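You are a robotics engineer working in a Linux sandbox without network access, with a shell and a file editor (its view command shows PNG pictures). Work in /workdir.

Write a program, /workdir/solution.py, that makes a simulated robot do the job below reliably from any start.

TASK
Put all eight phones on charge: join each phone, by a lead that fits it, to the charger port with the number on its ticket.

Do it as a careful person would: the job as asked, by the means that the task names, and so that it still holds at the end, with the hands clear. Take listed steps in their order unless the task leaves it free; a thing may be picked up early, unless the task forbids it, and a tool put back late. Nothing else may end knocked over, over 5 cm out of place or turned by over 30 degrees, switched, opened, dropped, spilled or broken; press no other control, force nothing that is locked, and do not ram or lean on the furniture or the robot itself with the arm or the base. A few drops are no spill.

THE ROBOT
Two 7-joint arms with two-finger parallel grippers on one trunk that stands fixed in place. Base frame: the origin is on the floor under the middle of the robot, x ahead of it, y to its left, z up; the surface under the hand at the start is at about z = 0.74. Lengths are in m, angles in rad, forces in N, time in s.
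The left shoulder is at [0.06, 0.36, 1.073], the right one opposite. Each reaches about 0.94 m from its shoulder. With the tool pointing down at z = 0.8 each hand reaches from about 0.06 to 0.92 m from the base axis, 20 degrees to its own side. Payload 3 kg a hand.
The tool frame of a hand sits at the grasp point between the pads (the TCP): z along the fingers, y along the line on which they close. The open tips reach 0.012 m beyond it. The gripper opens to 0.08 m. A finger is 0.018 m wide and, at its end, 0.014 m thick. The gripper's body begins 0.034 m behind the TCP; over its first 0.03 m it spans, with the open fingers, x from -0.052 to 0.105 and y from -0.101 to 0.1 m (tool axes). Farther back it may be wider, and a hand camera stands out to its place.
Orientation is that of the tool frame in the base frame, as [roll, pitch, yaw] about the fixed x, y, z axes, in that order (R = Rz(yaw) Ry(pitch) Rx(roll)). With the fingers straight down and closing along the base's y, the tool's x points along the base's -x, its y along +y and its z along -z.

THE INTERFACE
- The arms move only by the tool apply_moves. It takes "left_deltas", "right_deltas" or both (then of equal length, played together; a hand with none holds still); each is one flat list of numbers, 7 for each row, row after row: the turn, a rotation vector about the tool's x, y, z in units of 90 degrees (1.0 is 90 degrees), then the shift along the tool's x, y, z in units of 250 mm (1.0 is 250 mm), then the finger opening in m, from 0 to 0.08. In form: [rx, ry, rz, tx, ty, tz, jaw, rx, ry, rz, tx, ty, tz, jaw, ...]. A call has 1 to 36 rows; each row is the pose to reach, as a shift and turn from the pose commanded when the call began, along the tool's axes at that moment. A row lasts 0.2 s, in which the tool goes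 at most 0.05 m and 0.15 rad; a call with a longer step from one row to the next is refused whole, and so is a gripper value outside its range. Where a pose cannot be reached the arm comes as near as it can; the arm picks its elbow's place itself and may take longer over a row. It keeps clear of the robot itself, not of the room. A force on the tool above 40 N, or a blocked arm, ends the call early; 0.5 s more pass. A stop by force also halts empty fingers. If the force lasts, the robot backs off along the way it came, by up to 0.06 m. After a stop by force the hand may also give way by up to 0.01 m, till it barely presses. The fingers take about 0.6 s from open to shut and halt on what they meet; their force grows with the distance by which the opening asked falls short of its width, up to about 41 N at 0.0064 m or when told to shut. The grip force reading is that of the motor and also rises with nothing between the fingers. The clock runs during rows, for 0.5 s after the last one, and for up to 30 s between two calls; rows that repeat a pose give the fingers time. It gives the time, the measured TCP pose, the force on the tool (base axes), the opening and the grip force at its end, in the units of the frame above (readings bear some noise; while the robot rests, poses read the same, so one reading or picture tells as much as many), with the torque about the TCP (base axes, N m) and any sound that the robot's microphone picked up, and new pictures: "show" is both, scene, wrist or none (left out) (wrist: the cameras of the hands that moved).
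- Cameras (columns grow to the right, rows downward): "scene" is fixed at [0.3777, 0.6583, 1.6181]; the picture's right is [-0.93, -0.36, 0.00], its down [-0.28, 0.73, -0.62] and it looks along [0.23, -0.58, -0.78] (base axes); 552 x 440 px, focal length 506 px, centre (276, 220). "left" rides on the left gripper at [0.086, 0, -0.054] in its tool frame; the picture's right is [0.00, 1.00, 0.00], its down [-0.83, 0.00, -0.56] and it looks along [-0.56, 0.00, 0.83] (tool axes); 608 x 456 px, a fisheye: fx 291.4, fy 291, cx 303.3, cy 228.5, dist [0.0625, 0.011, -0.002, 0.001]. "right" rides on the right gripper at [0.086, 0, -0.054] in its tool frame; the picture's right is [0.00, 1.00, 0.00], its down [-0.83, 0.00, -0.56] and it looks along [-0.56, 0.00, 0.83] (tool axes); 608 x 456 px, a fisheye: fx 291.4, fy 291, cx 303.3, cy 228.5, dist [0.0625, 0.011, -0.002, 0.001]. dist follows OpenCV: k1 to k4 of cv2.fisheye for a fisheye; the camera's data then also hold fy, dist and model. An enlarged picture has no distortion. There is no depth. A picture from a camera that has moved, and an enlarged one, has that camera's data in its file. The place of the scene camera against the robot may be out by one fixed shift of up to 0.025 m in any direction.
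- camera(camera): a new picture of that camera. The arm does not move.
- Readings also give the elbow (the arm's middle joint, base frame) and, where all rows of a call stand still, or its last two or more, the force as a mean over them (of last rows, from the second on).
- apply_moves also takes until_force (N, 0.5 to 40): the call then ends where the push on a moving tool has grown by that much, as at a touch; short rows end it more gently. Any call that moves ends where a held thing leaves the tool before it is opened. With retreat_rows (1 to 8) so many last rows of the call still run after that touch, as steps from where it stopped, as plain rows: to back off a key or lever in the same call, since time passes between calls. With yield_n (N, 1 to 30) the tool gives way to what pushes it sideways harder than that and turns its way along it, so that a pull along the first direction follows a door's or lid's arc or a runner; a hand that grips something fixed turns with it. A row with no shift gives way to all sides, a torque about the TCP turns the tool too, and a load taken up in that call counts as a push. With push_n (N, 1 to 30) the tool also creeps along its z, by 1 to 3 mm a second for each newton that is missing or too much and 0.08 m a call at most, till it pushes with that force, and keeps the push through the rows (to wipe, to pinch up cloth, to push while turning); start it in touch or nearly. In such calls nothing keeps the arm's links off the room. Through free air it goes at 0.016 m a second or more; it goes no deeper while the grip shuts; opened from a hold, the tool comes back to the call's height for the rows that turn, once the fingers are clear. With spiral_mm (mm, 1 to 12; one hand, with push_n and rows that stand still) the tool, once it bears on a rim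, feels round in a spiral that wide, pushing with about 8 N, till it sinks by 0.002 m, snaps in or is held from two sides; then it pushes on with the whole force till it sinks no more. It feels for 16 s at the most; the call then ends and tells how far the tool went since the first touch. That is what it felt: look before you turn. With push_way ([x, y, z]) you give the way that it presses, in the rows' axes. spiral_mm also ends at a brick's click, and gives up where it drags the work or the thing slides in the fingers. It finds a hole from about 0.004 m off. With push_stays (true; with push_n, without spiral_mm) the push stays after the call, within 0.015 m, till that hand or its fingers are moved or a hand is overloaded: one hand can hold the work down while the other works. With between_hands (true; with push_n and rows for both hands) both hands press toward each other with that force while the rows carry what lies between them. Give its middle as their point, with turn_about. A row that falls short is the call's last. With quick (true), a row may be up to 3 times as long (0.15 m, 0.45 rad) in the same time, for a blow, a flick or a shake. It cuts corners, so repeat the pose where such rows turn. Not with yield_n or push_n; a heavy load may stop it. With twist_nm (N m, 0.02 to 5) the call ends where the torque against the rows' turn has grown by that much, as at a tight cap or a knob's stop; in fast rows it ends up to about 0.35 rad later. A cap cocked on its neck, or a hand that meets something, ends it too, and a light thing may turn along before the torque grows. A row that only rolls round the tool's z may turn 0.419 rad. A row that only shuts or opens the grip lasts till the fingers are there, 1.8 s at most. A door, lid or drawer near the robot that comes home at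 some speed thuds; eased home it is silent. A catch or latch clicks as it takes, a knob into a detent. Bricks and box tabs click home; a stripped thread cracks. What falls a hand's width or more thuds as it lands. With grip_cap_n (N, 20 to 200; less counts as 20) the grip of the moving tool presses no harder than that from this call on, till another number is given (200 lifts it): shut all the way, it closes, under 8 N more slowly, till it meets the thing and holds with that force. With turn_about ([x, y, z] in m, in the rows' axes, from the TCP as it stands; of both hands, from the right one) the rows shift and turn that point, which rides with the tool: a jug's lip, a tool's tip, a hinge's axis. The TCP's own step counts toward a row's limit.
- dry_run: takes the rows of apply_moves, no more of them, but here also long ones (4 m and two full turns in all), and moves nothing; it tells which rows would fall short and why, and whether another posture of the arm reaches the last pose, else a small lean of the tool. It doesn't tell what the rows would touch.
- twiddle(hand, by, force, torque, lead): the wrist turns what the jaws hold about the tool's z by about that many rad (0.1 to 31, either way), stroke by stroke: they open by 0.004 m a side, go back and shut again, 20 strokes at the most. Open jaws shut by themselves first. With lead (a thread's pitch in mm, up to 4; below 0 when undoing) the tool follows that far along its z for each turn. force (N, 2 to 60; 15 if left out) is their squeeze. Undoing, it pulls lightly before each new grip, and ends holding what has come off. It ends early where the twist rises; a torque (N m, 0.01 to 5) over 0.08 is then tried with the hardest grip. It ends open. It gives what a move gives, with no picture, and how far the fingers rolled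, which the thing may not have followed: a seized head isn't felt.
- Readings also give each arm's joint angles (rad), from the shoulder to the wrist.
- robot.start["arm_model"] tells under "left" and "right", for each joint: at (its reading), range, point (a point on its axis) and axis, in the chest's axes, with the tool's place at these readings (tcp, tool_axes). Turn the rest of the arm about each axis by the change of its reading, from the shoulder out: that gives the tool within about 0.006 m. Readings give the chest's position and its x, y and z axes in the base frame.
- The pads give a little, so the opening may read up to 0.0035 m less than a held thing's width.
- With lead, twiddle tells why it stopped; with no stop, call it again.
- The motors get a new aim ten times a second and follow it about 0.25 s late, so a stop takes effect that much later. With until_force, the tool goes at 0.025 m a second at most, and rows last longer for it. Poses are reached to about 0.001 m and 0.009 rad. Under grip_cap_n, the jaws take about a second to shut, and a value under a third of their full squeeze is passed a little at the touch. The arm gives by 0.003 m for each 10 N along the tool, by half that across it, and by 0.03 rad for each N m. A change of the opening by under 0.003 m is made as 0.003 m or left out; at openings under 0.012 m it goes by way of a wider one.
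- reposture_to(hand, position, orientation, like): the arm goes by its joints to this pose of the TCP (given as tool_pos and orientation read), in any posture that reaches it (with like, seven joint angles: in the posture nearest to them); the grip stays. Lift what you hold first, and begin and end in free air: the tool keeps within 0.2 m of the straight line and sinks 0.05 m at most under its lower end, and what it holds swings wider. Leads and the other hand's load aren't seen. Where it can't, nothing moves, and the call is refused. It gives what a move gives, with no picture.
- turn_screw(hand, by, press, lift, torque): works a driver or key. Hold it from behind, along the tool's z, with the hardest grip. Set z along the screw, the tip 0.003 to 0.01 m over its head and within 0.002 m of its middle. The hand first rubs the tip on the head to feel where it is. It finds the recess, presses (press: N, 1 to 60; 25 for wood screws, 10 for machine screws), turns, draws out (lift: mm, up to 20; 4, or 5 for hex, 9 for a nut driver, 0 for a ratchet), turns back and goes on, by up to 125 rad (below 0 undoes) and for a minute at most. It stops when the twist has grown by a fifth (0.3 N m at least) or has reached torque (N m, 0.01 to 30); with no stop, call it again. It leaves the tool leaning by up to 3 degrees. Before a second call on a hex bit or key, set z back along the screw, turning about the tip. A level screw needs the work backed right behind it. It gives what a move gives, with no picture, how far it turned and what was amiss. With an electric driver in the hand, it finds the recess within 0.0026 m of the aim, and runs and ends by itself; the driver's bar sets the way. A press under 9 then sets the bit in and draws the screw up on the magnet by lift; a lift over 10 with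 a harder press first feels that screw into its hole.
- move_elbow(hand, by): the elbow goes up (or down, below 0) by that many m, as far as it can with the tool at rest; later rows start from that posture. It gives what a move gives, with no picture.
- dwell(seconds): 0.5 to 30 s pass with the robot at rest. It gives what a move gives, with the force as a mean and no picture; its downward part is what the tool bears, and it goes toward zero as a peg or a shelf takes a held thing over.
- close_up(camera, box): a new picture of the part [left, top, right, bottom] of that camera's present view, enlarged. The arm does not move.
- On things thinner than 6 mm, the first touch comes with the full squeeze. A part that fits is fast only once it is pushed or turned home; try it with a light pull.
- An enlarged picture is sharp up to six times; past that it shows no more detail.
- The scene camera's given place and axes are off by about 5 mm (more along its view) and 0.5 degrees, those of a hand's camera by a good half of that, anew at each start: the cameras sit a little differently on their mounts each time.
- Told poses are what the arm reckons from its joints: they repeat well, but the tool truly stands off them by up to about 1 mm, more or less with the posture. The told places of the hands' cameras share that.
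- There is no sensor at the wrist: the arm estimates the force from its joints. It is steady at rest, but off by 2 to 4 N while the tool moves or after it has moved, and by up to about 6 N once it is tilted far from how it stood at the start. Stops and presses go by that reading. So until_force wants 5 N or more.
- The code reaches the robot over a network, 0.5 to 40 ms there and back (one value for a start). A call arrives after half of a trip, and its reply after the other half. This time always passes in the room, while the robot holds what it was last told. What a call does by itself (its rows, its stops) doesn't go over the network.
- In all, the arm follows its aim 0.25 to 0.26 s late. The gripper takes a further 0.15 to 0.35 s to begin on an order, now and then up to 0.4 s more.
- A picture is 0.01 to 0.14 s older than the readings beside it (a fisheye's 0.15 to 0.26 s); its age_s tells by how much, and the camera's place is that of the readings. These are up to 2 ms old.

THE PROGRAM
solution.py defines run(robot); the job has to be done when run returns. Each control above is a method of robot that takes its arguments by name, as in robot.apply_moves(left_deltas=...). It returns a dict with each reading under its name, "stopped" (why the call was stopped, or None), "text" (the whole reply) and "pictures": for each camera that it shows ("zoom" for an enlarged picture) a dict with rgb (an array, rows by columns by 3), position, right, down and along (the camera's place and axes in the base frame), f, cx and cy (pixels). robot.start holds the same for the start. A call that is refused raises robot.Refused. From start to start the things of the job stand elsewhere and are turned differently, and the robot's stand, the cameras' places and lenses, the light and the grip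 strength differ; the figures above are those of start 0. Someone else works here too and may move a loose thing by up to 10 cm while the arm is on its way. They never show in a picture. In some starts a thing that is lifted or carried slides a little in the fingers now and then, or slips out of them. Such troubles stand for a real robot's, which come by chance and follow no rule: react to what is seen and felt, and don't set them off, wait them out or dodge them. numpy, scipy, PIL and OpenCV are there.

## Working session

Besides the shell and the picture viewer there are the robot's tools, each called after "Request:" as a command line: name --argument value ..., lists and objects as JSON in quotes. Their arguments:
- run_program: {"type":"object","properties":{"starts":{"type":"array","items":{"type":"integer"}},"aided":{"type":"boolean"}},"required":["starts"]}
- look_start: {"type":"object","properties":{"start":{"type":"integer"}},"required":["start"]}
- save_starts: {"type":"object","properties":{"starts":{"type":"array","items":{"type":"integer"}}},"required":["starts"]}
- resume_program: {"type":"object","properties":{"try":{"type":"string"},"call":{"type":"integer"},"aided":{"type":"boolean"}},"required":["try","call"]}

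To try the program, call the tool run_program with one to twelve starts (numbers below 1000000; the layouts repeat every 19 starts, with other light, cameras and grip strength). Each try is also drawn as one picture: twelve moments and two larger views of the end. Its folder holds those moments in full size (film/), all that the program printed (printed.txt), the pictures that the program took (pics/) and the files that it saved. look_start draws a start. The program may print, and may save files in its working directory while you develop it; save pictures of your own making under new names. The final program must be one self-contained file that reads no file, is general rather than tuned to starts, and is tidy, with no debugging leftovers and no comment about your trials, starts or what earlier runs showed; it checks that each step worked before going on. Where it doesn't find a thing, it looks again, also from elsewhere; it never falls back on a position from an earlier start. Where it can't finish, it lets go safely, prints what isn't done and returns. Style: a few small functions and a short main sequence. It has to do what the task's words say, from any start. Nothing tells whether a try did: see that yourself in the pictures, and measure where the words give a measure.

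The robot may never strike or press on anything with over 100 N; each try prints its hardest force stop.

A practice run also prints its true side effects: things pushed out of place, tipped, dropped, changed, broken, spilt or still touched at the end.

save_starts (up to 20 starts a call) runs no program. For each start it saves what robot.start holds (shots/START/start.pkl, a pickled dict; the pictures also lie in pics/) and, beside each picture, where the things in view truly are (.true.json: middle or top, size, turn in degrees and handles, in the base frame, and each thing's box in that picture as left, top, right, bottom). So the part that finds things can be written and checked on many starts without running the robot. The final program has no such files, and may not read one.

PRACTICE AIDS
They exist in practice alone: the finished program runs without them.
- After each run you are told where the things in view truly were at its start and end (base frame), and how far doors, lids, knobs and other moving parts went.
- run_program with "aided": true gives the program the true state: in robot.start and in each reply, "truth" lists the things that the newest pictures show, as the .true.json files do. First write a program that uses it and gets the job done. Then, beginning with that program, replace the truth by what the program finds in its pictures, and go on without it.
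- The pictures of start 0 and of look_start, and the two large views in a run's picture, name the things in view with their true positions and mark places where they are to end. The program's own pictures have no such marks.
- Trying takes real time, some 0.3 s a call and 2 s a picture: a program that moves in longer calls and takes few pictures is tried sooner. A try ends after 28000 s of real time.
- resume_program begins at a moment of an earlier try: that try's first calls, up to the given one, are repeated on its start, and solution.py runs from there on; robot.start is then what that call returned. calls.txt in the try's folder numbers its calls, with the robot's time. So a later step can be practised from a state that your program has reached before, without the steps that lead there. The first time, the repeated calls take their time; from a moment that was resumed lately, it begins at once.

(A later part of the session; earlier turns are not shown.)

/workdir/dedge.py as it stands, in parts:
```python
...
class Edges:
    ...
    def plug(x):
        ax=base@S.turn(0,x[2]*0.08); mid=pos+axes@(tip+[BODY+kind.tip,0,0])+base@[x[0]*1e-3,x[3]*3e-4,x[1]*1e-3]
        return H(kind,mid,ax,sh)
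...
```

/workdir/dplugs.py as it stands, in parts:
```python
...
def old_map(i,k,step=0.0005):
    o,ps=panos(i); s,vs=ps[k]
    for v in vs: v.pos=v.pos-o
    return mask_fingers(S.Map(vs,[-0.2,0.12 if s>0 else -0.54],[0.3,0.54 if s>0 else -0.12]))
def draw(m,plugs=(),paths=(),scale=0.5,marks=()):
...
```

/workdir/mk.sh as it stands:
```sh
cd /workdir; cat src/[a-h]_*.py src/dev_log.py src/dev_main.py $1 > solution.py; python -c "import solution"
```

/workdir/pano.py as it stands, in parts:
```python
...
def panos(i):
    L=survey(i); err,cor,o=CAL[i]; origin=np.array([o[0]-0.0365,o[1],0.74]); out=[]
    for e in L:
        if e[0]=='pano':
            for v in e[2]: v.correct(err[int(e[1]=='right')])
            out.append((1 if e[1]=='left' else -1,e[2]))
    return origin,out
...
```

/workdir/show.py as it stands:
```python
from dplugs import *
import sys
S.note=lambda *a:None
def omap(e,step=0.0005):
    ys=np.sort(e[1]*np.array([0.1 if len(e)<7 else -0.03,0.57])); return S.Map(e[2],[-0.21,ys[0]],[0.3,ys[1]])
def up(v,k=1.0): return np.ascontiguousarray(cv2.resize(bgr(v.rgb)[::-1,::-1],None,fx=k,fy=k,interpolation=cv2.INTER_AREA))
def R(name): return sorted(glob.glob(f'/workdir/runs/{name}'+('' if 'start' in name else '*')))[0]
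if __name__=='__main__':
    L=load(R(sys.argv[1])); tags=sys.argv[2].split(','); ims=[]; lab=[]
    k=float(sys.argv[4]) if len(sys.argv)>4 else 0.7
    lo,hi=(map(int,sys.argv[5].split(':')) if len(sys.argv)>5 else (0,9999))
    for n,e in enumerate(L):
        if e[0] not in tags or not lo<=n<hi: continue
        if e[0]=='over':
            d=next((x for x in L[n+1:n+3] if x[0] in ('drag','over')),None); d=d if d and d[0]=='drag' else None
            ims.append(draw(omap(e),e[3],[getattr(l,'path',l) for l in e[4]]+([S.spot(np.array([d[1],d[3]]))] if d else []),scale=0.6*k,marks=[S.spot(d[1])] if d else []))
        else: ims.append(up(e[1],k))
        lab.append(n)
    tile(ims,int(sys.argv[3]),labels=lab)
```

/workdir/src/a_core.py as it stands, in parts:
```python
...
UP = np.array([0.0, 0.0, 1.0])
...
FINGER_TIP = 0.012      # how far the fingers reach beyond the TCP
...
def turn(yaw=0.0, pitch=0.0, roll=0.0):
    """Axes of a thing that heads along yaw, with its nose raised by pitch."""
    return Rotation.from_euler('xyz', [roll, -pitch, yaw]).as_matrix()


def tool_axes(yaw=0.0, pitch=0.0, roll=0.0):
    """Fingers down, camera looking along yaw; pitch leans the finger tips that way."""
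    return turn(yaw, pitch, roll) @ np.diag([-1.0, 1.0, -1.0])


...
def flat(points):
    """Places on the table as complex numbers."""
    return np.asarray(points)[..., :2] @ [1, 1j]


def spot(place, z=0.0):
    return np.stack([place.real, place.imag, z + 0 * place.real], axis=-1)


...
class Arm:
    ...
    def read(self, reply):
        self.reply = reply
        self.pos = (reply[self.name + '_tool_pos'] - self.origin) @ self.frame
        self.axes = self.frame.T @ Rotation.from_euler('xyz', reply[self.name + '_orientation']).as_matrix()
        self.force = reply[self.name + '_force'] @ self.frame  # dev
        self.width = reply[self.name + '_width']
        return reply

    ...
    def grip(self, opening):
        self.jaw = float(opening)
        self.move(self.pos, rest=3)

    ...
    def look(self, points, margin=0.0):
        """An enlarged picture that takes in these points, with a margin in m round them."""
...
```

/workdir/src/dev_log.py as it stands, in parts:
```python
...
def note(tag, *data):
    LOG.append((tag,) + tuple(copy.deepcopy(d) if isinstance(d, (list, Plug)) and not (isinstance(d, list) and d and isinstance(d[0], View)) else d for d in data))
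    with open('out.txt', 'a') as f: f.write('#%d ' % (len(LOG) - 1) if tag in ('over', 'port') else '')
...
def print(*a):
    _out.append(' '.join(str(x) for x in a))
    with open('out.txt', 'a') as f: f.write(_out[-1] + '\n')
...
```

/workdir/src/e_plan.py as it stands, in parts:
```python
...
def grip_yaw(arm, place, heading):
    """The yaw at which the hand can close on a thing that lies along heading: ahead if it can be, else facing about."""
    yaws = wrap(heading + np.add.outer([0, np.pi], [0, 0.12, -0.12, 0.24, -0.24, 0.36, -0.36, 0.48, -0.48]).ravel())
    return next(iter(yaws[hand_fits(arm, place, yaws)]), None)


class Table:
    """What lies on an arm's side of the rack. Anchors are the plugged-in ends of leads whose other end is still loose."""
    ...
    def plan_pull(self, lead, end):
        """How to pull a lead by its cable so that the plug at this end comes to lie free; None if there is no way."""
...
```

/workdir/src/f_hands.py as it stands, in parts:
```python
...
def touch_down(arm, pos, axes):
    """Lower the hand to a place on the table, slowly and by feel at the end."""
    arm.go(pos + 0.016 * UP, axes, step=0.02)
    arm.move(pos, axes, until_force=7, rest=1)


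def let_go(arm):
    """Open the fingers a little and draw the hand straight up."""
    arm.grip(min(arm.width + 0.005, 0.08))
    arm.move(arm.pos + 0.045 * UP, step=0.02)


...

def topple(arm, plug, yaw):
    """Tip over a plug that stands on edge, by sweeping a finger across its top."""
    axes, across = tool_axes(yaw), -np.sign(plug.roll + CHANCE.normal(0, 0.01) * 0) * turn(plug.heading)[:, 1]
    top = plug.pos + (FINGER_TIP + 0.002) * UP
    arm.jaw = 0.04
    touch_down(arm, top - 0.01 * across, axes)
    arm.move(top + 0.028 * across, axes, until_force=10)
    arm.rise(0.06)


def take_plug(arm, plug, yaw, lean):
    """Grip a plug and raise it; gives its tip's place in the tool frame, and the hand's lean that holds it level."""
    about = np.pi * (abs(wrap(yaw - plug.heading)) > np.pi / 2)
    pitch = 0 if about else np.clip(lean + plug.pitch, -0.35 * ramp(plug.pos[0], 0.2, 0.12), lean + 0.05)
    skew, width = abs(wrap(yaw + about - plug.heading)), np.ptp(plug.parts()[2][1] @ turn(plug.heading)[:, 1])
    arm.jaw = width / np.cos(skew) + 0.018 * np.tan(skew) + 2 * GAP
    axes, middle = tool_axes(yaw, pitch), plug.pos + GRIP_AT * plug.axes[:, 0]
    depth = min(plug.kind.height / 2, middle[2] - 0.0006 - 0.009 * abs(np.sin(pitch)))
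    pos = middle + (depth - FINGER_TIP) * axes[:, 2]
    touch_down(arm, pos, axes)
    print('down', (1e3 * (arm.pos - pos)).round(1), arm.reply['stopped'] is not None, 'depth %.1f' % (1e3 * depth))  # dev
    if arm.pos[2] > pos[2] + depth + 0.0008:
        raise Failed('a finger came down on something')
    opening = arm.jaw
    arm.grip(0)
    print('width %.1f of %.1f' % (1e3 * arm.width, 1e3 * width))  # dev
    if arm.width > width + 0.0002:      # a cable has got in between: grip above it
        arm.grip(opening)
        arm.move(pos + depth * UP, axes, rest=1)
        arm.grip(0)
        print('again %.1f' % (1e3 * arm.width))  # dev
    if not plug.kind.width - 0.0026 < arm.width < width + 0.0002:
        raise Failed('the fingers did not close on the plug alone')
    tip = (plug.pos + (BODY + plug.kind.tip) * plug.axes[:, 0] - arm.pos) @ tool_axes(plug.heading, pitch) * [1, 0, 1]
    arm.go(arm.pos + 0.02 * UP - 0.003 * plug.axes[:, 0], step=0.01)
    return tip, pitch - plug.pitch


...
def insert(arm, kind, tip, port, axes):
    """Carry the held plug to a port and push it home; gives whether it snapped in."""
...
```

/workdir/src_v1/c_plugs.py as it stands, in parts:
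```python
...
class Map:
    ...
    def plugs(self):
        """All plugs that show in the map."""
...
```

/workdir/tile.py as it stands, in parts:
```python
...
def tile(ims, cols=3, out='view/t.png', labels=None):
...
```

View /workdir/view/t.png

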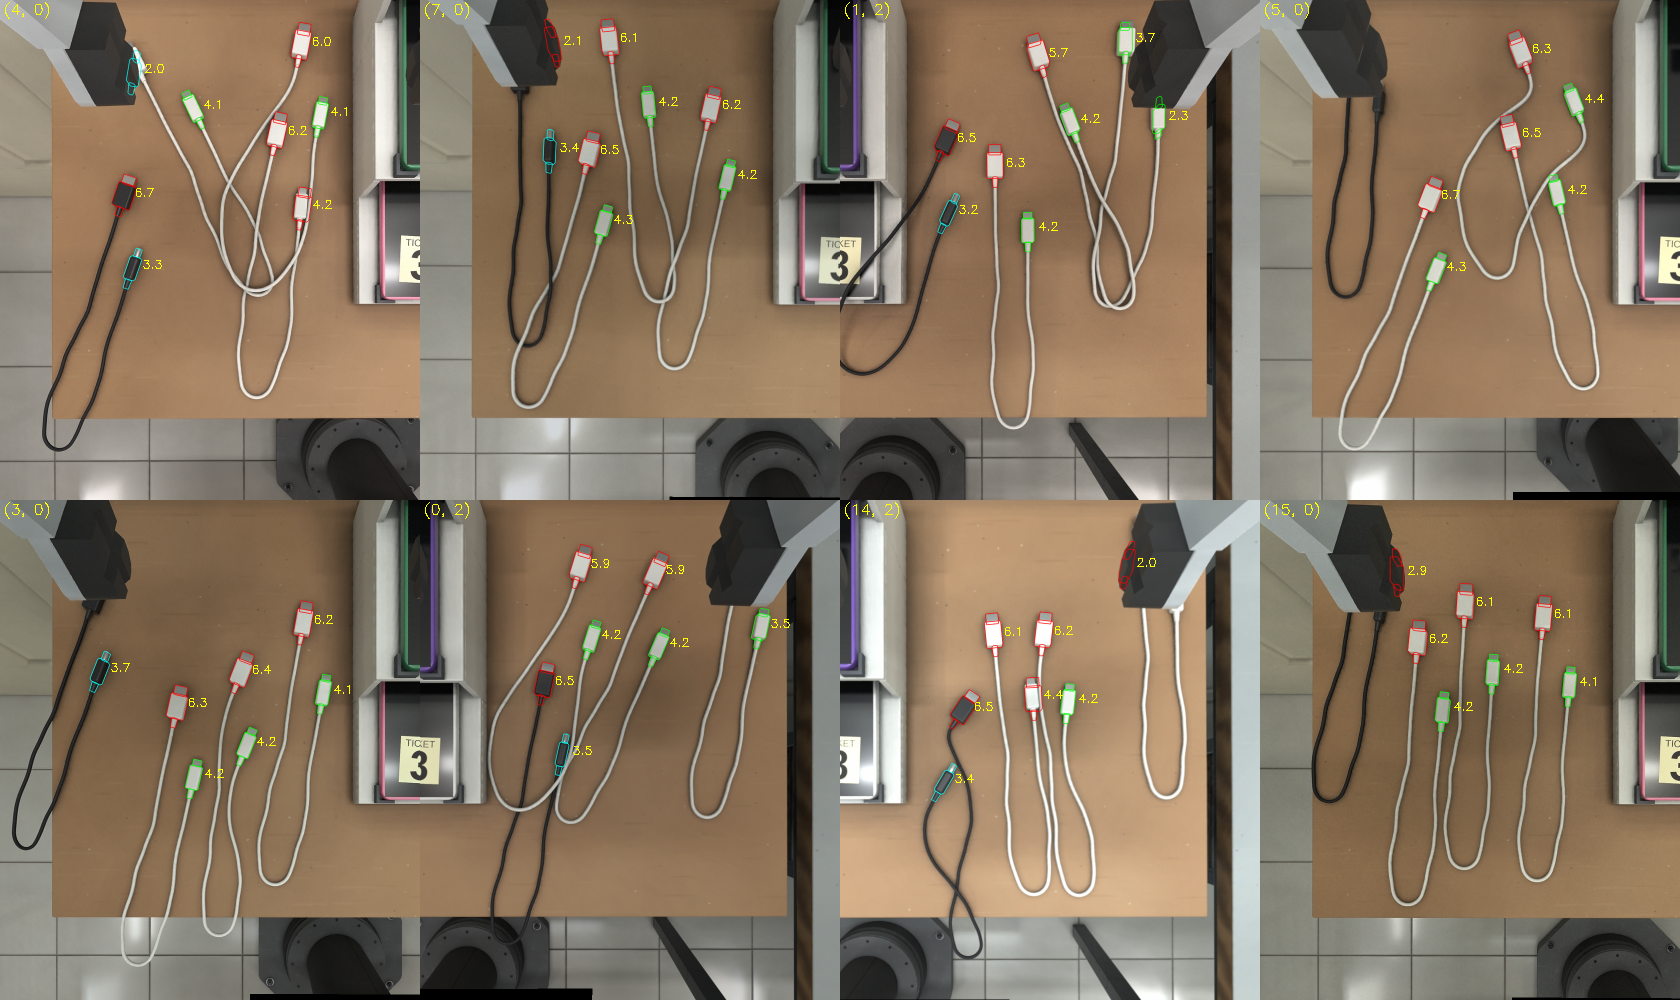

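```bash
cd /workdir && cat > /tmp/a.py <<'E'
import sys; sys.path.insert(0,'/workdir')
from dall import *
ims=[];lab=[]
for i,k in ((5,2),(0,2),(1,2),(2,2),(18,2),(9,2),(4,0),(17,2)):
    m=old_map(i,k); o,ps=panos(i); side=ps[k][0]
    arm=types.SimpleNamespace(side=side,shoulder=S.flat(np.array([.06,side*.36,0])-o))
    T=S.Table(arm,m,[],[]); paths=[]; marks=[]
    for l in T.leads:
        p=l.plugs[0]
        if p and S.grip_yaw(arm,S.flat(p.pos),p.heading) is None:
            pl=T.plan_pull(l,0); print(i,k,p.pos,arm.shoulder,pl and np.round(pl,3))
            if pl: paths.append(S.spot(np.array([pl.place,pl.goal]))); marks.append(S.spot(pl.place))
    ims.append(draw(m,T.plugs,paths,scale=0.5,marks=marks)); lab.append((i,k))
tile(ims,4,labels=lab)
E
python /tmp/a.py
```

```text
5 2 [ 0.24   -0.2508  0.004 ] (-0.3656385676332752-0.33548936869833235j) None
5 2 [ 0.0773 -0.2202  0.004 ] (-0.3656385676332752-0.33548936869833235j) [ 7.114+0.j    -0.046-0.176j -0.493+0.j    -0.1  -0.32j   0.365+0.j   ]
0 2 [ 0.2322 -0.2806  0.004 ] (-0.464855880024379-0.3363344193646959j) [13.983+0.j    -0.002-0.202j  0.757+0.j    -0.04 -0.46j   1.657+0.j   ]
0 2 [ 0.1156 -0.2446  0.004 ] (-0.464855880024379-0.3363344193646959j) [ 6.777+0.j     0.026-0.226j  0.089+0.j    -0.1  -0.38j   0.851+0.j   ]
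1 2 [ 0.1336 -0.2752  0.004 ] (-0.5140291630146905-0.3349124558278998j) [ 2.189+0.j     0.063-0.276j  0.01 +0.j    -0.04 -0.26j  -0.087+0.j   ]
1 2 [ 0.1585 -0.2265  0.004 ] (-0.5140291630146905-0.3349124558278998j) [10.662+0.j    -0.059-0.118j  0.08 +0.j    -0.1  -0.44j   0.98 +0.j   ]
2 2 [ 0.1815 -0.2734  0.004 ] (-0.31360487508918095-0.3345744574566475j) [ 7.375+0.j    -0.038-0.276j -0.036+0.j    -0.06 -0.44j   0.558+0.j   ]
2 2 [ 0.2532 -0.28    0.004 ] (-0.31360487508918095-0.3345744574566475j) [22.514+0.j     0.063-0.293j  0.064+0.j     0.02 -0.42j   0.535+0.j   ]
2 2 [ 0.1886 -0.2145  0.004 ] (-0.31360487508918095-0.3345744574566475j) [10.922+0.j    -0.06 -0.192j  0.353+0.j    -0.02 -0.46j   1.253+0.j   ]
18 2 [ 0.2504 -0.2536  0.004 ] (-0.46440224342798203-0.33399023851441423j) [25.371+0.j     0.011-0.245j  0.256+0.j     0.   -0.46j   0.983+0.j   ]
18 2 [ 0.1884 -0.2303  0.004 ] (-0.46440224342798203-0.33399023851441423j) [ 6.678+0.j    -0.061-0.231j  0.387+0.j    -0.08 -0.46j   1.092+0.j   ]
9 2 [ 0.2241 -0.2789  0.004 ] (-0.3652726965613437-0.28461922713774107j) [12.476+0.j    -0.025-0.256j  0.255+0.j    -0.02 -0.46j   0.984+0.j   ]
9 2 [ 0.1734 -0.2375  0.004 ] (-0.3652726965613437-0.28461922713774107j) [ 8.74 +0.j    -0.06 -0.182j  0.039+0.j    -0.1  -0.44j   0.911+0.j   ]
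4 0 [0.1653 0.2629 0.004 ] (-0.41390897847109726+0.3857294205532892j) [ 6.235+0.j    -0.028+0.298j -0.165+0.j    -0.1  +0.46j  -0.623+0.j   ]
4 0 [0.254  0.2386 0.004 ] (-0.41390897847109726+0.3857294205532892j) [ 8.437+0.j     0.139+0.297j -0.534+0.j     0.12 +0.4j   -0.94 +0.j   ]
17 2 [ 0.1412 -0.2829  0.004 ] (-0.4139159643602132-0.33488389194946677j) [ 4.786+0.j     0.006-0.245j -0.415+0.j    -0.1  -0.28j  -0.154+0.j   ]
17 2 [ 0.1121 -0.2366  0.004 ] (-0.4139159643602132-0.33488389194946677j) [10.907+0.j    -0.091-0.189j -0.218+0.j    -0.08 -0.4j    0.682+0.j   ]
```

View /workdir/view/t.png

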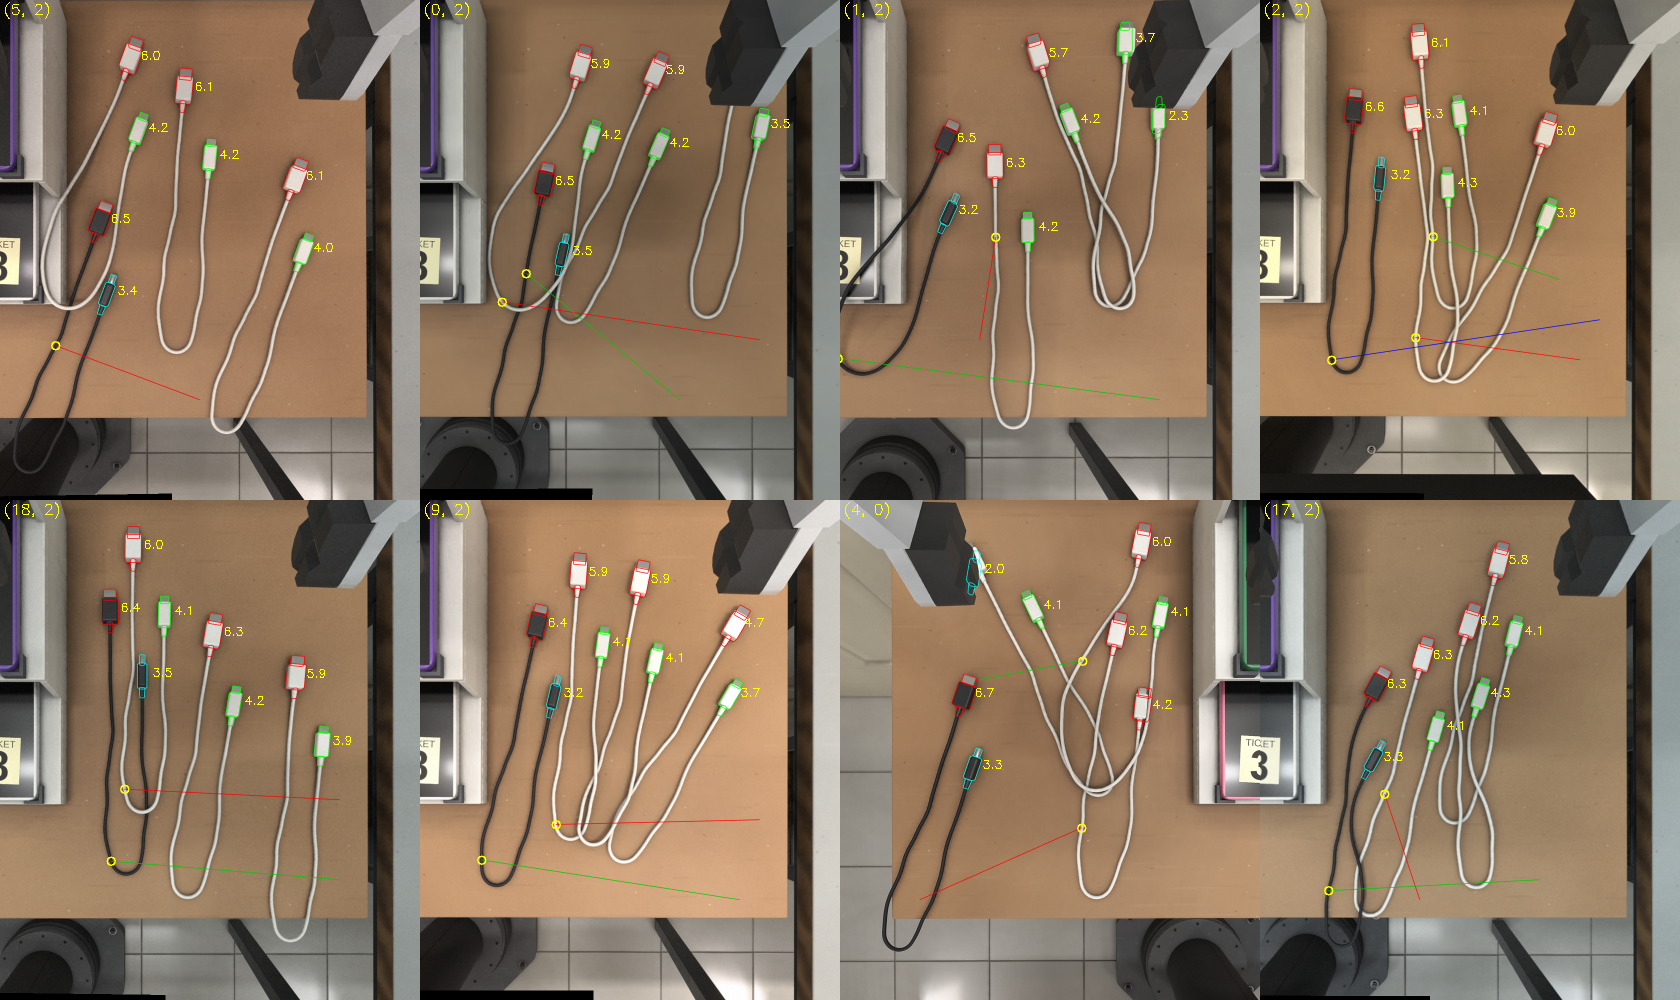

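```bash
cd /workdir && python - <<'E'
p='/workdir/src/f_hands.py'; s=open(p).read()
old=s[s.index('def topple'):s.index('def take_plug')]
new='''def topple(arm, plug, yaw):
    """Tip over a plug that stands on edge: one closing finger sweeps across its top."""
    arm.jaw = 0.04
    touch_down(arm, plug.pos + 0.012 * np.sign(plug.roll) * turn(plug.heading)[:, 1] + (FINGER_TIP + 0.002) * UP, tool_axes(yaw))
    arm.grip(0.013)
    note('topple', arm.look(plug.pos, 0.03)); print('toppled')  # dev
    let_go(arm)


'''
s=s.replace(old,new); open(p,'w').write(s)
E
sh mk.sh
```

```text
(no output)
```

Request:
run_program --starts '[0,1,3,5]'

```text
start 0: the program crashed; ended at 630 s after 469 calls; force stops 0; side effects: none; picture: runs/020_start0/film.png
truly, at the start (base frame, m): short white lead middle [0.493, 0.303, 0.742]; white usb a plug middle [0.651, 0.277, 0.744], turned -104.0 degrees; white usb c plug middle [0.578, 0.262, 0.743], turned -104.0 degrees; short white lead middle [0.606, -0.263, 0.743]; white usb a plug middle [0.757, -0.306, 0.744], turned -107.0 degrees; white usb c plug middle [0.684, -0.316, 0.743], turned -107.0 degrees; short black lead middle [0.517, 0.392, 0.742]; black usb a plug middle [0.677, 0.391, 0.744], turned -95.0 degrees; black round plug middle [0.609, 0.365, 0.745], turned -95.0 degrees; short white lead middle [0.598, -0.329, 0.742]; white usb a plug middle [0.75, -0.38, 0.744], turned -113.0 degrees; white usb c plug middle [0.676, -0.383, 0.743], turned -113.0 degrees; short white lead middle [0.629, 0.41, 0.743]; white usb a plug middle [0.777, 0.359, 0.744], turned -109.0 degrees; white usb c plug middle [0.704, 0.351, 0.743], turned -109.0 degrees; short black lead middle [0.481, -0.249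, 0.742]
truly, at the end (base frame, m): short white lead middle [0.572, 0.023, 0.808]; white usb a plug middle [0.735, -0.009, 0.876], turned -90.0 degrees; white usb c plug middle [0.612, 0.107, 0.819], turned 90.0 degrees; short white lead middle [0.606, -0.263, 0.743]; white usb a plug middle [0.757, -0.306, 0.744], turned -107.0 degrees; white usb c plug middle [0.684, -0.316, 0.743], turned -107.0 degrees; short black lead middle [0.58, 0.13, 0.801]; black usb a plug middle [0.735, 0.056, 0.875], turned -91.0 degrees; black round plug middle [0.643, 0.231, 0.745], turned 100.0 degrees; short white lead middle [0.598, -0.329, 0.742]; white usb a plug middle [0.75, -0.38, 0.744], turned -113.0 degrees; white usb c plug middle [0.676, -0.383, 0.743], turned -113.0 degrees; short white lead middle [0.545, 0.024, 0.801]; white usb a plug middle [0.735, 0.023, 0.876], turned -87.0 degrees; white usb c plug middle [0.512, 0.108, 0.769], turned 90.0 degrees; short black lead middle [0.481, -0.249, 0.742]
Traceback (most recent call last):
  File "solution.py", line 1215, in run
    try: _run(robot)
         ~~~~^^^^^^^
  File "solution.py", line 1157, in run
    charge_side(arm, phones)
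    ~~~~~~~~~~~^^^^^^^^^^^^^
  File "solution.py", line 1147, in charge_side
    rackview(arm)  # dev
    ~~~~~~~~^^^^^
  File "solution.py", line 1202, in rackview
    arm.shift([-0.03, 0, max(0.22 - arm.pos[2], 0)])
    ^^^^^^^^^
AttributeError: 'Arm' object has no attribute 'shift'

start 1: the program crashed; ended at 586 s after 443 calls; force stops 1, the hardest at 68 N; side effects: none; picture: runs/020_start1/film.png
truly, at the start (base frame, m): short white lead middle [0.6, 0.298, 0.743]; white usb a plug middle [0.76, 0.283, 0.744], turned -98.0 degrees; white usb c plug middle [0.689, 0.3, 0.745], turned -85.0 degrees; short white lead middle [0.55, -0.315, 0.742]; white usb a plug middle [0.708, -0.3, 0.744], turned -89.0 degrees; white usb c plug middle [0.643, -0.332, 0.743], turned -89.0 degrees; short black lead middle [0.496, 0.385, 0.741]; black usb a plug middle [0.648, 0.421, 0.744], turned -82.0 degrees; black round plug middle [0.595, 0.384, 0.745], turned -84.0 degrees; short white lead middle [0.67, -0.429, 0.742]; white usb a plug middle [0.832, -0.431, 0.744], turned -92.0 degrees; white usb c plug middle [0.756, -0.463, 0.743], turned -89.0 degrees; short white lead middle [0.632, 0.372, 0.742]; white usb a plug middle [0.792, 0.368, 0.744], turned -96.0 degrees; white usb c plug middle [0.722, 0.344, 0.743], turned -96.0 degrees; short black lead middle [0.588, -0.198, 0.754]
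truly, at the end (base frame, m): short white lead middle [0.625, 0.095, 0.807]; white usb a plug middle [0.785, 0.023, 0.876], turned -90.0 degrees; white usb c plug middle [0.562, 0.107, 0.769], turned -90.0 degrees; short white lead middle [0.55, -0.315, 0.742]; white usb a plug middle [0.708, -0.3, 0.744], turned -89.0 degrees; white usb c plug middle [0.643, -0.332, 0.743], turned -89.0 degrees; short black lead middle [0.632, 0.007, 0.813]; black usb a plug middle [0.785, 0.054, 0.876], turned -88.0 degrees; black round plug middle [0.663, 0.018, 0.822], turned 141.0 degrees; short white lead middle [0.67, -0.429, 0.742]; white usb a plug middle [0.832, -0.431, 0.744], turned -92.0 degrees; white usb c plug middle [0.756, -0.463, 0.743], turned -89.0 degrees; short white lead middle [0.622, 0.021, 0.806]; white usb a plug middle [0.785, -0.01, 0.876], turned -89.0 degrees; white usb c plug middle [0.662, 0.107, 0.819], turned 90.0 degrees; short black lead middle [0.588, -0.198, 0.754]
Traceback (most recent call last):
  File "solution.py", line 1215, in run
    try: _run(robot)
         ~~~~^^^^^^^
  File "solution.py", line 1157, in run
    charge_side(arm, phones)
    ~~~~~~~~~~~^^^^^^^^^^^^^
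  File "solution.py", line 1147, in charge_side
    rackview(arm)  # dev
    ~~~~~~~~^^^^^
  File "solution.py", line 1202, in rackview
    arm.shift([-0.03, 0, max(0.22 - arm.pos[2], 0)])
    ^^^^^^^^^
AttributeError: 'Arm' object has no attribute 'shift'

start 3: the program crashed; ended at 696 s after 490 calls; force stops 2, the hardest at 68 N; side effects: none; picture: runs/020_start3/film.png
truly, at the start (base frame, m): short white lead middle [0.442, 0.242, 0.742]; white usb a plug middle [0.601, 0.223, 0.744], turned -112.0 degrees; white usb c plug middle [0.527, 0.219, 0.743], turned -112.0 degrees; short white lead middle [0.594, -0.363, 0.746]; white usb a plug middle [0.73, -0.289, 0.744], turned -61.0 degrees; white usb c plug middle [0.688, -0.35, 0.743], turned -61.0 degrees; short black lead middle [0.522, 0.415, 0.739]; black usb a plug middle [0.674, 0.369, 0.744], turned -112.0 degrees; black round plug middle [0.602, 0.364, 0.745], turned -112.0 degrees; short white lead middle [0.444, -0.384, 0.742]; white usb a plug middle [0.6, -0.415, 0.744], turned -106.0 degrees; white usb c plug middle [0.527, -0.427, 0.743], turned -106.0 degrees; short white lead middle [0.409, 0.31, 0.742]; white usb a plug middle [0.567, 0.287, 0.744], turned -103.0 degrees; white usb c plug middle [0.495, 0.271, 0.743], turned -103.0 degrees; short black lead middle [0.456, -0.276, 0.742]
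truly, at the end (base frame, m): short white lead middle [0.49, -0.019, 0.806]; white usb a plug middle [0.685, -0.027, 0.876], turned -90.0 degrees; white usb c plug middle [0.462, 0.057, 0.769], turned 90.0 degrees; short white lead middle [0.594, -0.363, 0.746]; white usb a plug middle [0.73, -0.289, 0.744], turned -61.0 degrees; white usb c plug middle [0.688, -0.35, 0.743], turned -61.0 degrees; short black lead middle [0.526, 0.418, 0.726]; black usb a plug middle [0.678, 0.383, 0.748], turned -81.0 degrees; black round plug middle [0.605, 0.374, 0.745], turned -127.0 degrees; short white lead middle [0.444, -0.384, 0.742]; white usb a plug middle [0.6, -0.415, 0.744], turned -106.0 degrees; white usb c plug middle [0.527, -0.427, 0.743], turned -106.0 degrees; short white lead middle [0.521, -0.023, 0.807]; white usb a plug middle [0.685, -0.059, 0.876], turned -90.0 degrees; white usb c plug middle [0.562, 0.057, 0.819], turned 90.0 degrees; short black lead middle [0.456, -0.276, 0.742]
solution.py:693: RuntimeWarning: invalid value encountered in divide
  aside = ahead[:, ::-1] * [1, -1] / np.linalg.norm(ahead, axis=1, keepdims=True)
solution.py:513: RuntimeWarning: invalid value encountered in cast
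  cells = np.clip(np.int32((places[..., :2] - self.low) / self.step + 0.5), 0, np.array(layer.shape) - 1)
Traceback (most recent call last):
  File "solution.py", line 1215, in run
    try: _run(robot)
         ~~~~^^^^^^^
  File "solution.py", line 1157, in run
    charge_side(arm, phones)
    ~~~~~~~~~~~^^^^^^^^^^^^^
  File "solution.py", line 1147, in charge_side
    rackview(arm)  # dev
    ~~~~~~~~^^^^^
  File "solution.py", line 1202, in rackview
    arm.shift([-0.03, 0, max(0.22 - arm.pos[2], 0)])
    ^^^^^^^^^
AttributeError: 'Arm' object has no attribute 'shift'

start 5: the program crashed; ended at 684 s after 512 calls; force stops 0; side effects: none; picture: runs/020_start5/film.png
truly, at the start (base frame, m): short white lead middle [0.539, 0.265, 0.743]; white usb a plug middle [0.672, 0.254, 0.744], turned -69.0 degrees; white usb c plug middle [0.622, 0.2, 0.743], turned -69.0 degrees; short white lead middle [0.513, -0.237, 0.752]; white usb a plug middle [0.666, -0.276, 0.744], turned -110.0 degrees; white usb c plug middle [0.593, -0.283, 0.743], turned -110.0 degrees; short black lead middle [0.531, 0.423, 0.742]; black usb a plug middle [0.69, 0.42, 0.744], turned -96.0 degrees; black round plug middle [0.622, 0.395, 0.745], turned -96.0 degrees; short white lead middle [0.475, -0.328, 0.742]; white usb a plug middle [0.635, -0.329, 0.744], turned -95.0 degrees; white usb c plug middle [0.566, -0.355, 0.743], turned -95.0 degrees; short white lead middle [0.373, 0.389, 0.742]; white usb a plug middle [0.526, 0.344, 0.744], turned -112.0 degrees; white usb c plug middle [0.453, 0.338, 0.743], turned -112.0 degrees; short black lead middle [0.349, -0.202, 0.741]
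truly, at the end (base frame, m): short white lead middle [0.481, 0.108, 0.837]; white usb a plug middle [0.635, 0.023, 0.876], turned -90.0 degrees; white usb c plug middle [0.412, 0.107, 0.769], turned -90.0 degrees; short white lead middle [0.513, -0.237, 0.752]; white usb a plug middle [0.666, -0.276, 0.744], turned -110.0 degrees; white usb c plug middle [0.593, -0.283, 0.743], turned -110.0 degrees; short black lead middle [0.531, 0.415, 0.742]; black usb a plug middle [0.69, 0.42, 0.744], turned -96.0 degrees; black round plug middle [0.623, 0.394, 0.745], turned -91.0 degrees; short white lead middle [0.475, -0.328, 0.742]; white usb a plug middle [0.635, -0.329, 0.744], turned -95.0 degrees; white usb c plug middle [0.566, -0.355, 0.743], turned -95.0 degrees; short white lead middle [0.473, 0.025, 0.805]; white usb a plug middle [0.635, -0.009, 0.876], turned -90.0 degrees; white usb c plug middle [0.512, 0.107, 0.819], turned 90.0 degrees; short black lead middle [0.349, -0.202, 0.741]
Traceback (most recent call last):
  File "solution.py", line 1215, in run
    try: _run(robot)
         ~~~~^^^^^^^
  File "solution.py", line 1157, in run
    charge_side(arm, phones)
    ~~~~~~~~~~~^^^^^^^^^^^^^
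  File "solution.py", line 1147, in charge_side
    rackview(arm)  # dev
    ~~~~~~~~^^^^^
  File "solution.py", line 1202, in rackview
    arm.shift([-0.03, 0, max(0.22 - arm.pos[2], 0)])
    ^^^^^^^^^
AttributeError: 'Arm' object has no attribute 'shift'
```

```bash
cd /workdir && sed -i 's/    arm.shift(\[-0.03, 0, max(0.22 - arm.pos\[2\], 0)\])/    arm.rise(0.22)/' src/dev_log.py && grep -n "shift" src/dev_*.py src/[a-h]_*.py; grep -n "posture\|DEV_STEPS" src/dev_log.py
cat runs/020_start0/out.txt | cut -c1-200
```

```text
src/dev_main.py:2:    arm.shift([-0.03, 0, max(0.22 - arm.pos[2], 0)])
src/a_core.py:144:        """Run rows of (turn, shift), given in the frame's axes from the present pose."""
src/a_core.py:145:        deltas = [[*(spin @ self.axes / (np.pi / 2)), *(shift @ self.axes / 0.25), self.jaw] for spin, shift in rows]
src/b_rack.py:41:        total = sum(ndimage.shift(maps[z], -(turn(yaw) @ [x, y, 0])[:2] / step, order=0) for x, y, z in tickets)
src/c_plugs.py:56:        cv2.fillConvexPoly(fine, cv2.convexHull(np.int32(((cells - low) * 4 + 1.5)[:, ::-1] * 16)), shade, shift=4)
6:DEV_STEPS = 20
38:        a.sounds = []; a.posture = [0.056, -0.356, -0.014, 2.199, -0.005, 1.299, 0.044]; a.use_frame(o, f); a.jaw = round(a.width, 3); arms.append(a)
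phone 4 C [0.1    0.1319 0.0798] [0.46, 0.14]
phone 3 C [0.     0.1319 0.0299] [0.86, 0.24]
phone 1 C [0.     0.0441 0.0297] [0.7, 0.17]
phone 2 round [0.1    0.044  0.0822] [0.17, 0.23]
#4 leads 59 [('AC', 7), ('AC', 5), ('AC', 5), ('Ar', 6)] 8
choices [0.0, 0.0, 0.0, 5.1]
way grip ['grip', 'grip', 'fetch'] 0 [0.1268 0.3017 0.004 ] -0.24
close A 0 at [0.1257 0.302  0.0043] d [-1.1  0.2  0.3] hd -0.24 yaw -0.24 roll -0.04 pitch -0.00 low 0.2 score 0.82 [0.81, 0.82, 0.8, 0.82]
down [ 0.5 -0.5  2.8] True depth 3.7
width 14.8 of 16.2
#6 port [ 0.  -0.4  0.1] 0.29 [-9.   0.2  0.5] 0.0148
push True [ 8.9 -1.4  0.4] [-4. -0.  1.] ['heard: snap']
== in 4 0 91
#8 leads 95 [('AC', 0), ('AC', -3), ('A*C', 26), ('Ar', -2)] 7
choices [6.0, 0.0, -9.0, 4.4]
way grip ['grip', 'grip', 'fetch'] 0 [0.0676 0.2716 0.0035] 0.8
close C 0 at [0.0675 0.2723 0.0056] d [-0.1  0.7  2.1] hd 0.78 yaw 1.04 roll -0.55 pitch 0.00 low 0.2 score 0.74 [0.73, 0.59, 0.74, 0.73]
down [-0.   0.6  1.1] False depth 3.5
width 12.2 of 12.7
put (0.08+0.33j) 1.0 0.0
#10 leads 123 [('AC', -3), ('AC', -2), ('A*C', 25), ('Ar', -2)] 7
choices [0.0, 6.0, -9.0, 4.4]
way grip ['grip', 'grip', 'fetch'] 0 [0.0852 0.3235 0.0035] 1.39
close C 0 at [0.0844 0.3234 0.0036] d [-0.8 -0.1  0.1] hd 1.39 yaw 1.39 roll 0.02 pitch 0.00 low 0.4 score 0.84 [0.83, 0.84, 0.84, 0.67]
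down [-0.3 -0.5 -0. ] False depth 3.0
width 11.0 of 12.1
#12 port [ 0.  -0.1 -0. ] 0.36 [-9.  -0.6  0.1] 0.011
push True [ 7.8 -0.8  0.1] [-2. -0.  1.] ['heard: snap']
== in 4 1 154
#14 leads 159 [('AC', -4), ('AC', -3), ('Ar', -2)] 6
choices [0.0, 0.0, 4.4]
way grip ['grip', 'grip', 'fetch'] 0 [0.253 0.384 0.004] -0.33
close A 0 at [0.2522 0.3841 0.0043] d [-0.8  0.   0.3] hd -0.34 yaw -0.33 roll 0.04 pitch -0.00 low 0.2 score 0.88 [0.87, 0.88, 0.87, 0.87]
down [-0.1  0.5 -0.3] False depth 3.7
width 15.1 of 16.2
#16 port [ 0.  -0.4 -3.3] 0.14 [-9.1  0.4  1.3] 0.0151
push True [ 8.7 -1.4  0.2] [-0.  1. -0.] ['heard: snap']
== in 3 0 190
#18 leads 194 [('AC', -2), ('A*C', 26), ('Ar', 6)] 5
choices [6.0, -9.0, 3.7]
way grip ['grip', 'grip', 'fetch'] 0 [0.17   0.3526 0.0035] 0.54
close C 0 at [0.1693 0.3531 0.0036] d [-0.7  0.5  0.1] hd 0.54 yaw 0.54 roll 0.01 pitch 0.01 low 0.5 score 0.89 [0.89, 0.89, 0.71, 0.71]
down [-0.7  0.2 -0.3] False depth 2.9
width 11.0 of 12.0
#20 port [ 0.   0.2 -0.1] 0.64 [-8.9  0.4  0.2] 0.011
push True [ 7.9 -0.9 -0.2] [-3.  0.  3.] ['heard: snap']
== in 3 1 223
#22 leads 228 [('AC', -3), ('Ar', -2)] 4
choices [0.0, 0.7]
way grip ['grip', 'grip', 'fetch'] 0 [0.1948 0.3028 0.004 ] 0.26
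close A 0 at [0.1931 0.3034 0.0044] d [-1.7  0.6  0.4] hd 0.26 yaw 0.26 roll -0.04 pitch -0.01 low 0.5 score 0.93 [0.93, 0.93, 0.69, 0.93]
down [ 0.1 -0.2  0.6] False depth 3.7
width 15.1 of 16.2
#24 port [ 0.  -0.2 -0.2] 0.65 [-9.1  0.2 -0.1] 0.0151
push True [ 9.1 -1.1  0. ] [-4.  0.  0.] ['heard: snap']
== in 1 0 257
#26 leads 261 [('A*C!', 28), ('Ar', -2)] 3
choices [-9.0, 0.0]
way fetch ['fetch'] 0 [0.1479 0.2454 0.006 ] 0.53
fetch back 0 True
  !! 273.1 left [0.1876 0.1122 0.1436] None ['heard: pop']
put (0.05+0.36j) 0.0 0.0
#27 leads 292 [('AC', 19), ('Ar', -1)] 4
choices [0.0, 3.7]
way grip ['grip', 'grip', 'fetch'] 0 [0.073  0.3551 0.004 ] -0.58
close A 0 at [0.0722 0.3558 0.0058] d [-0.8  0.7  1.8] hd -0.59 yaw -0.58 roll -0.06 pitch -0.14 low 0.1 score 0.80 [0.78, 0.79, 0.79, 0.78]
down [-0.1  0.2  0.4] False depth 4.0
width 15.1 of 16.3
#29 port [ 0.  -0.2  0. ] 0.64 [-8.8 -0.1 -0.5] 0.0151
push True [ 8.1 -1.3 -0.1] [-3. -2. -1.] ['heard: snap']
== in 1 0 321
#31 leads 325 [('A*C!', 29), ('Ar', 1)] 3
choices [-9.0, 6.0]
way grip ['grip', 'grip', 'fetch'] 0 [0.0676 0.4228 0.006 ] 1.65
close C 0 at [0.067 0.423 0.006] d [-0.7  0.1  0. ] hd 1.65 yaw 1.65 roll -1.56 pitch 0.00 low -0.0 score 0.79 [0.4, 0.79, 0.79, 0.79]
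toppled
#34 leads 348 [('A*C!', 29), ('Ar', 0)] 3
choices [-9.0, 6.0]
way pull ['grip', 'pull', 'grip', 'pull', 'fetch'] 1 [0.0784 0.4214 0.006 ] 1.59
drag [0.819+0.j    0.077+0.365j 1.496+0.j    0.08 +0.32j  1.529+0.j   ]
cable 0.0123 0.0014
#36 leads 371 [('A*C!', 30), ('Ar', -2)] 3
choices [-9.0, 3.0]
way grip ['grip', 'grip', 'fetch'] 0 [0.0824 0.3761 0.006 ] 1.63
close C 0 at [0.0828 0.3757 0.0068] d [ 0.4 -0.3  0.8] hd 1.60 yaw 1.63 roll 1.22 pitch -0.03 low 0.5 score 0.71 [0.7, 0.71, 0.7, 0.7]
toppled
#39 leads 394 [('A*C!', 21), ('Ar', -2)] 3
choices [-9.0, 3.0]
way pull ['grip', 'pull', 'grip', 'pull', 'fetch'] 1 [0.0734 0.3732 0.006 ] 1.66
drag [0.948+0.j    0.075+0.317j 1.544+0.j    0.1  +0.3j   1.864+0.j   ]
cable 0.0122 0.0014
#41 leads 423 [('A*C', 27), ('Ar', -2)] 3
choices [-9.0, 0.0]
way grip ['grip', 'grip', 'fetch'] 0 [0.1194 0.3403 0.0035] 1.41
close C 0 at [0.1186 0.341  0.0043] d [-0.8  0.6  0.8] hd 1.42 yaw 1.41 roll 0.17 pitch 0.01 low -0.0 score 0.84 [0.84, 0.83, 0.65, 0.66]
down [-0.3  0.1 -0.2] False depth 3.5
width 11.3 of 12.6
put (0.05+0.36j) 1.0 0.0
#43 leads 450 [('A*C', 26), ('Ar', -2)] 3
choices [-9.0, 3.0]
way grip ['grip', 'grip', 'fetch'] 0 [0.073  0.3529 0.0035] 1.74
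close C 0 at [0.0726 0.3528 0.0053] d [-0.4 -0.1  1.8] hd 1.74 yaw 1.74 roll 0.12 pitch -0.12 low 0.2 score 0.81 [0.8, 0.8, 0.58, 0.8]
down [-0.2 -0.3 -0.7] False depth 3.5
width 11.3 of 12.5
#45 port [ 0.  -0.3 -0. ] 0.37 [-8.9  1.   0.3] 0.0113
push True [ 8.2 -0.5 -0.8] [ 0. -1. -2.] ['heard: snap']
== in 1 1 484
#47 leads 488 [('Ar', -2)] 2
choices [0.0]
way grip ['grip', 'grip', 'fetch'] 0 [0.1554 0.4141 0.004 ] 0.08
close A 1 at [0.1553 0.4141 0.0043] d [-0.1 -0.1  0.3] hd 0.07 yaw 0.08 roll -0.03 pitch -0.00 low -0.3 score 0.53 [0.52, 0.53, 0.52, 0.52]
down [-1.1 -0.  -0.3] False depth 3.6
width 15.1 of 16.2
#49 port [ 0.  -0.2  0.2] 0.35 [-8.6  0.2 -0.2] 0.0151
push True [ 9.8 -1.4  0.2] [-4.  1.  1.] ['heard: snap']
== in 2 0 520
#51 leads 524 [('A*r', 28)] 1
choices [-9.0]
way fetch ['fetch'] 0 [0.1182 0.2554 0.0047] 0.54
fetch back 0 True
the fingers did not close on the plug in its port; looking again
#52 leads 539 [('A*r', 20)] 1
choices [-9.0]
way fetch ['fetch'] 1 [0.1186 0.2551 0.0047] 0.54
fetch back 0 True
the fingers did not close on the plug in its port; looking again
#53 leads 555 [('A*r', 20)] 1
choices [-9.0]
way fetch ['fetch'] 2 [0.1188 0.2555 0.0047] 0.54
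fetch back 0 True
the fingers did not close on the plug in its port; looking again
#54 leads 570 [('A*r', 20)] 1
choices [-9.0]
way fetch ['fetch'] 3 [0.1186 0.2557 0.0047] 0.54
fetch back 0 True
the fingers did not close on the plug in its port; looking again
#55 leads 585 [('A*r', 21)] 1
choices [-9.0]
way fetch ['fetch'] 4 [0.118  0.2553 0.0047] 0.53
fetch back 0 True
the fingers did not close on the plug in its port; looking again
#56 leads 602 [('A*r', 20)] 1
choices [-9.0]
way fetch ['fetch'] 5 [0.119  0.2556 0.0047] 0.53
fetch back 0 True
the fingers did not close on the plug in its port; looking again
#57 leads 618 [('A*r', 20)] 1
choices [-9.0]
way fetch ['fetch'] 6 [0.1175 0.2547 0.0047] 0.53
fetch back 0 True
the fingers did not close on the plug in its port; looking again
```

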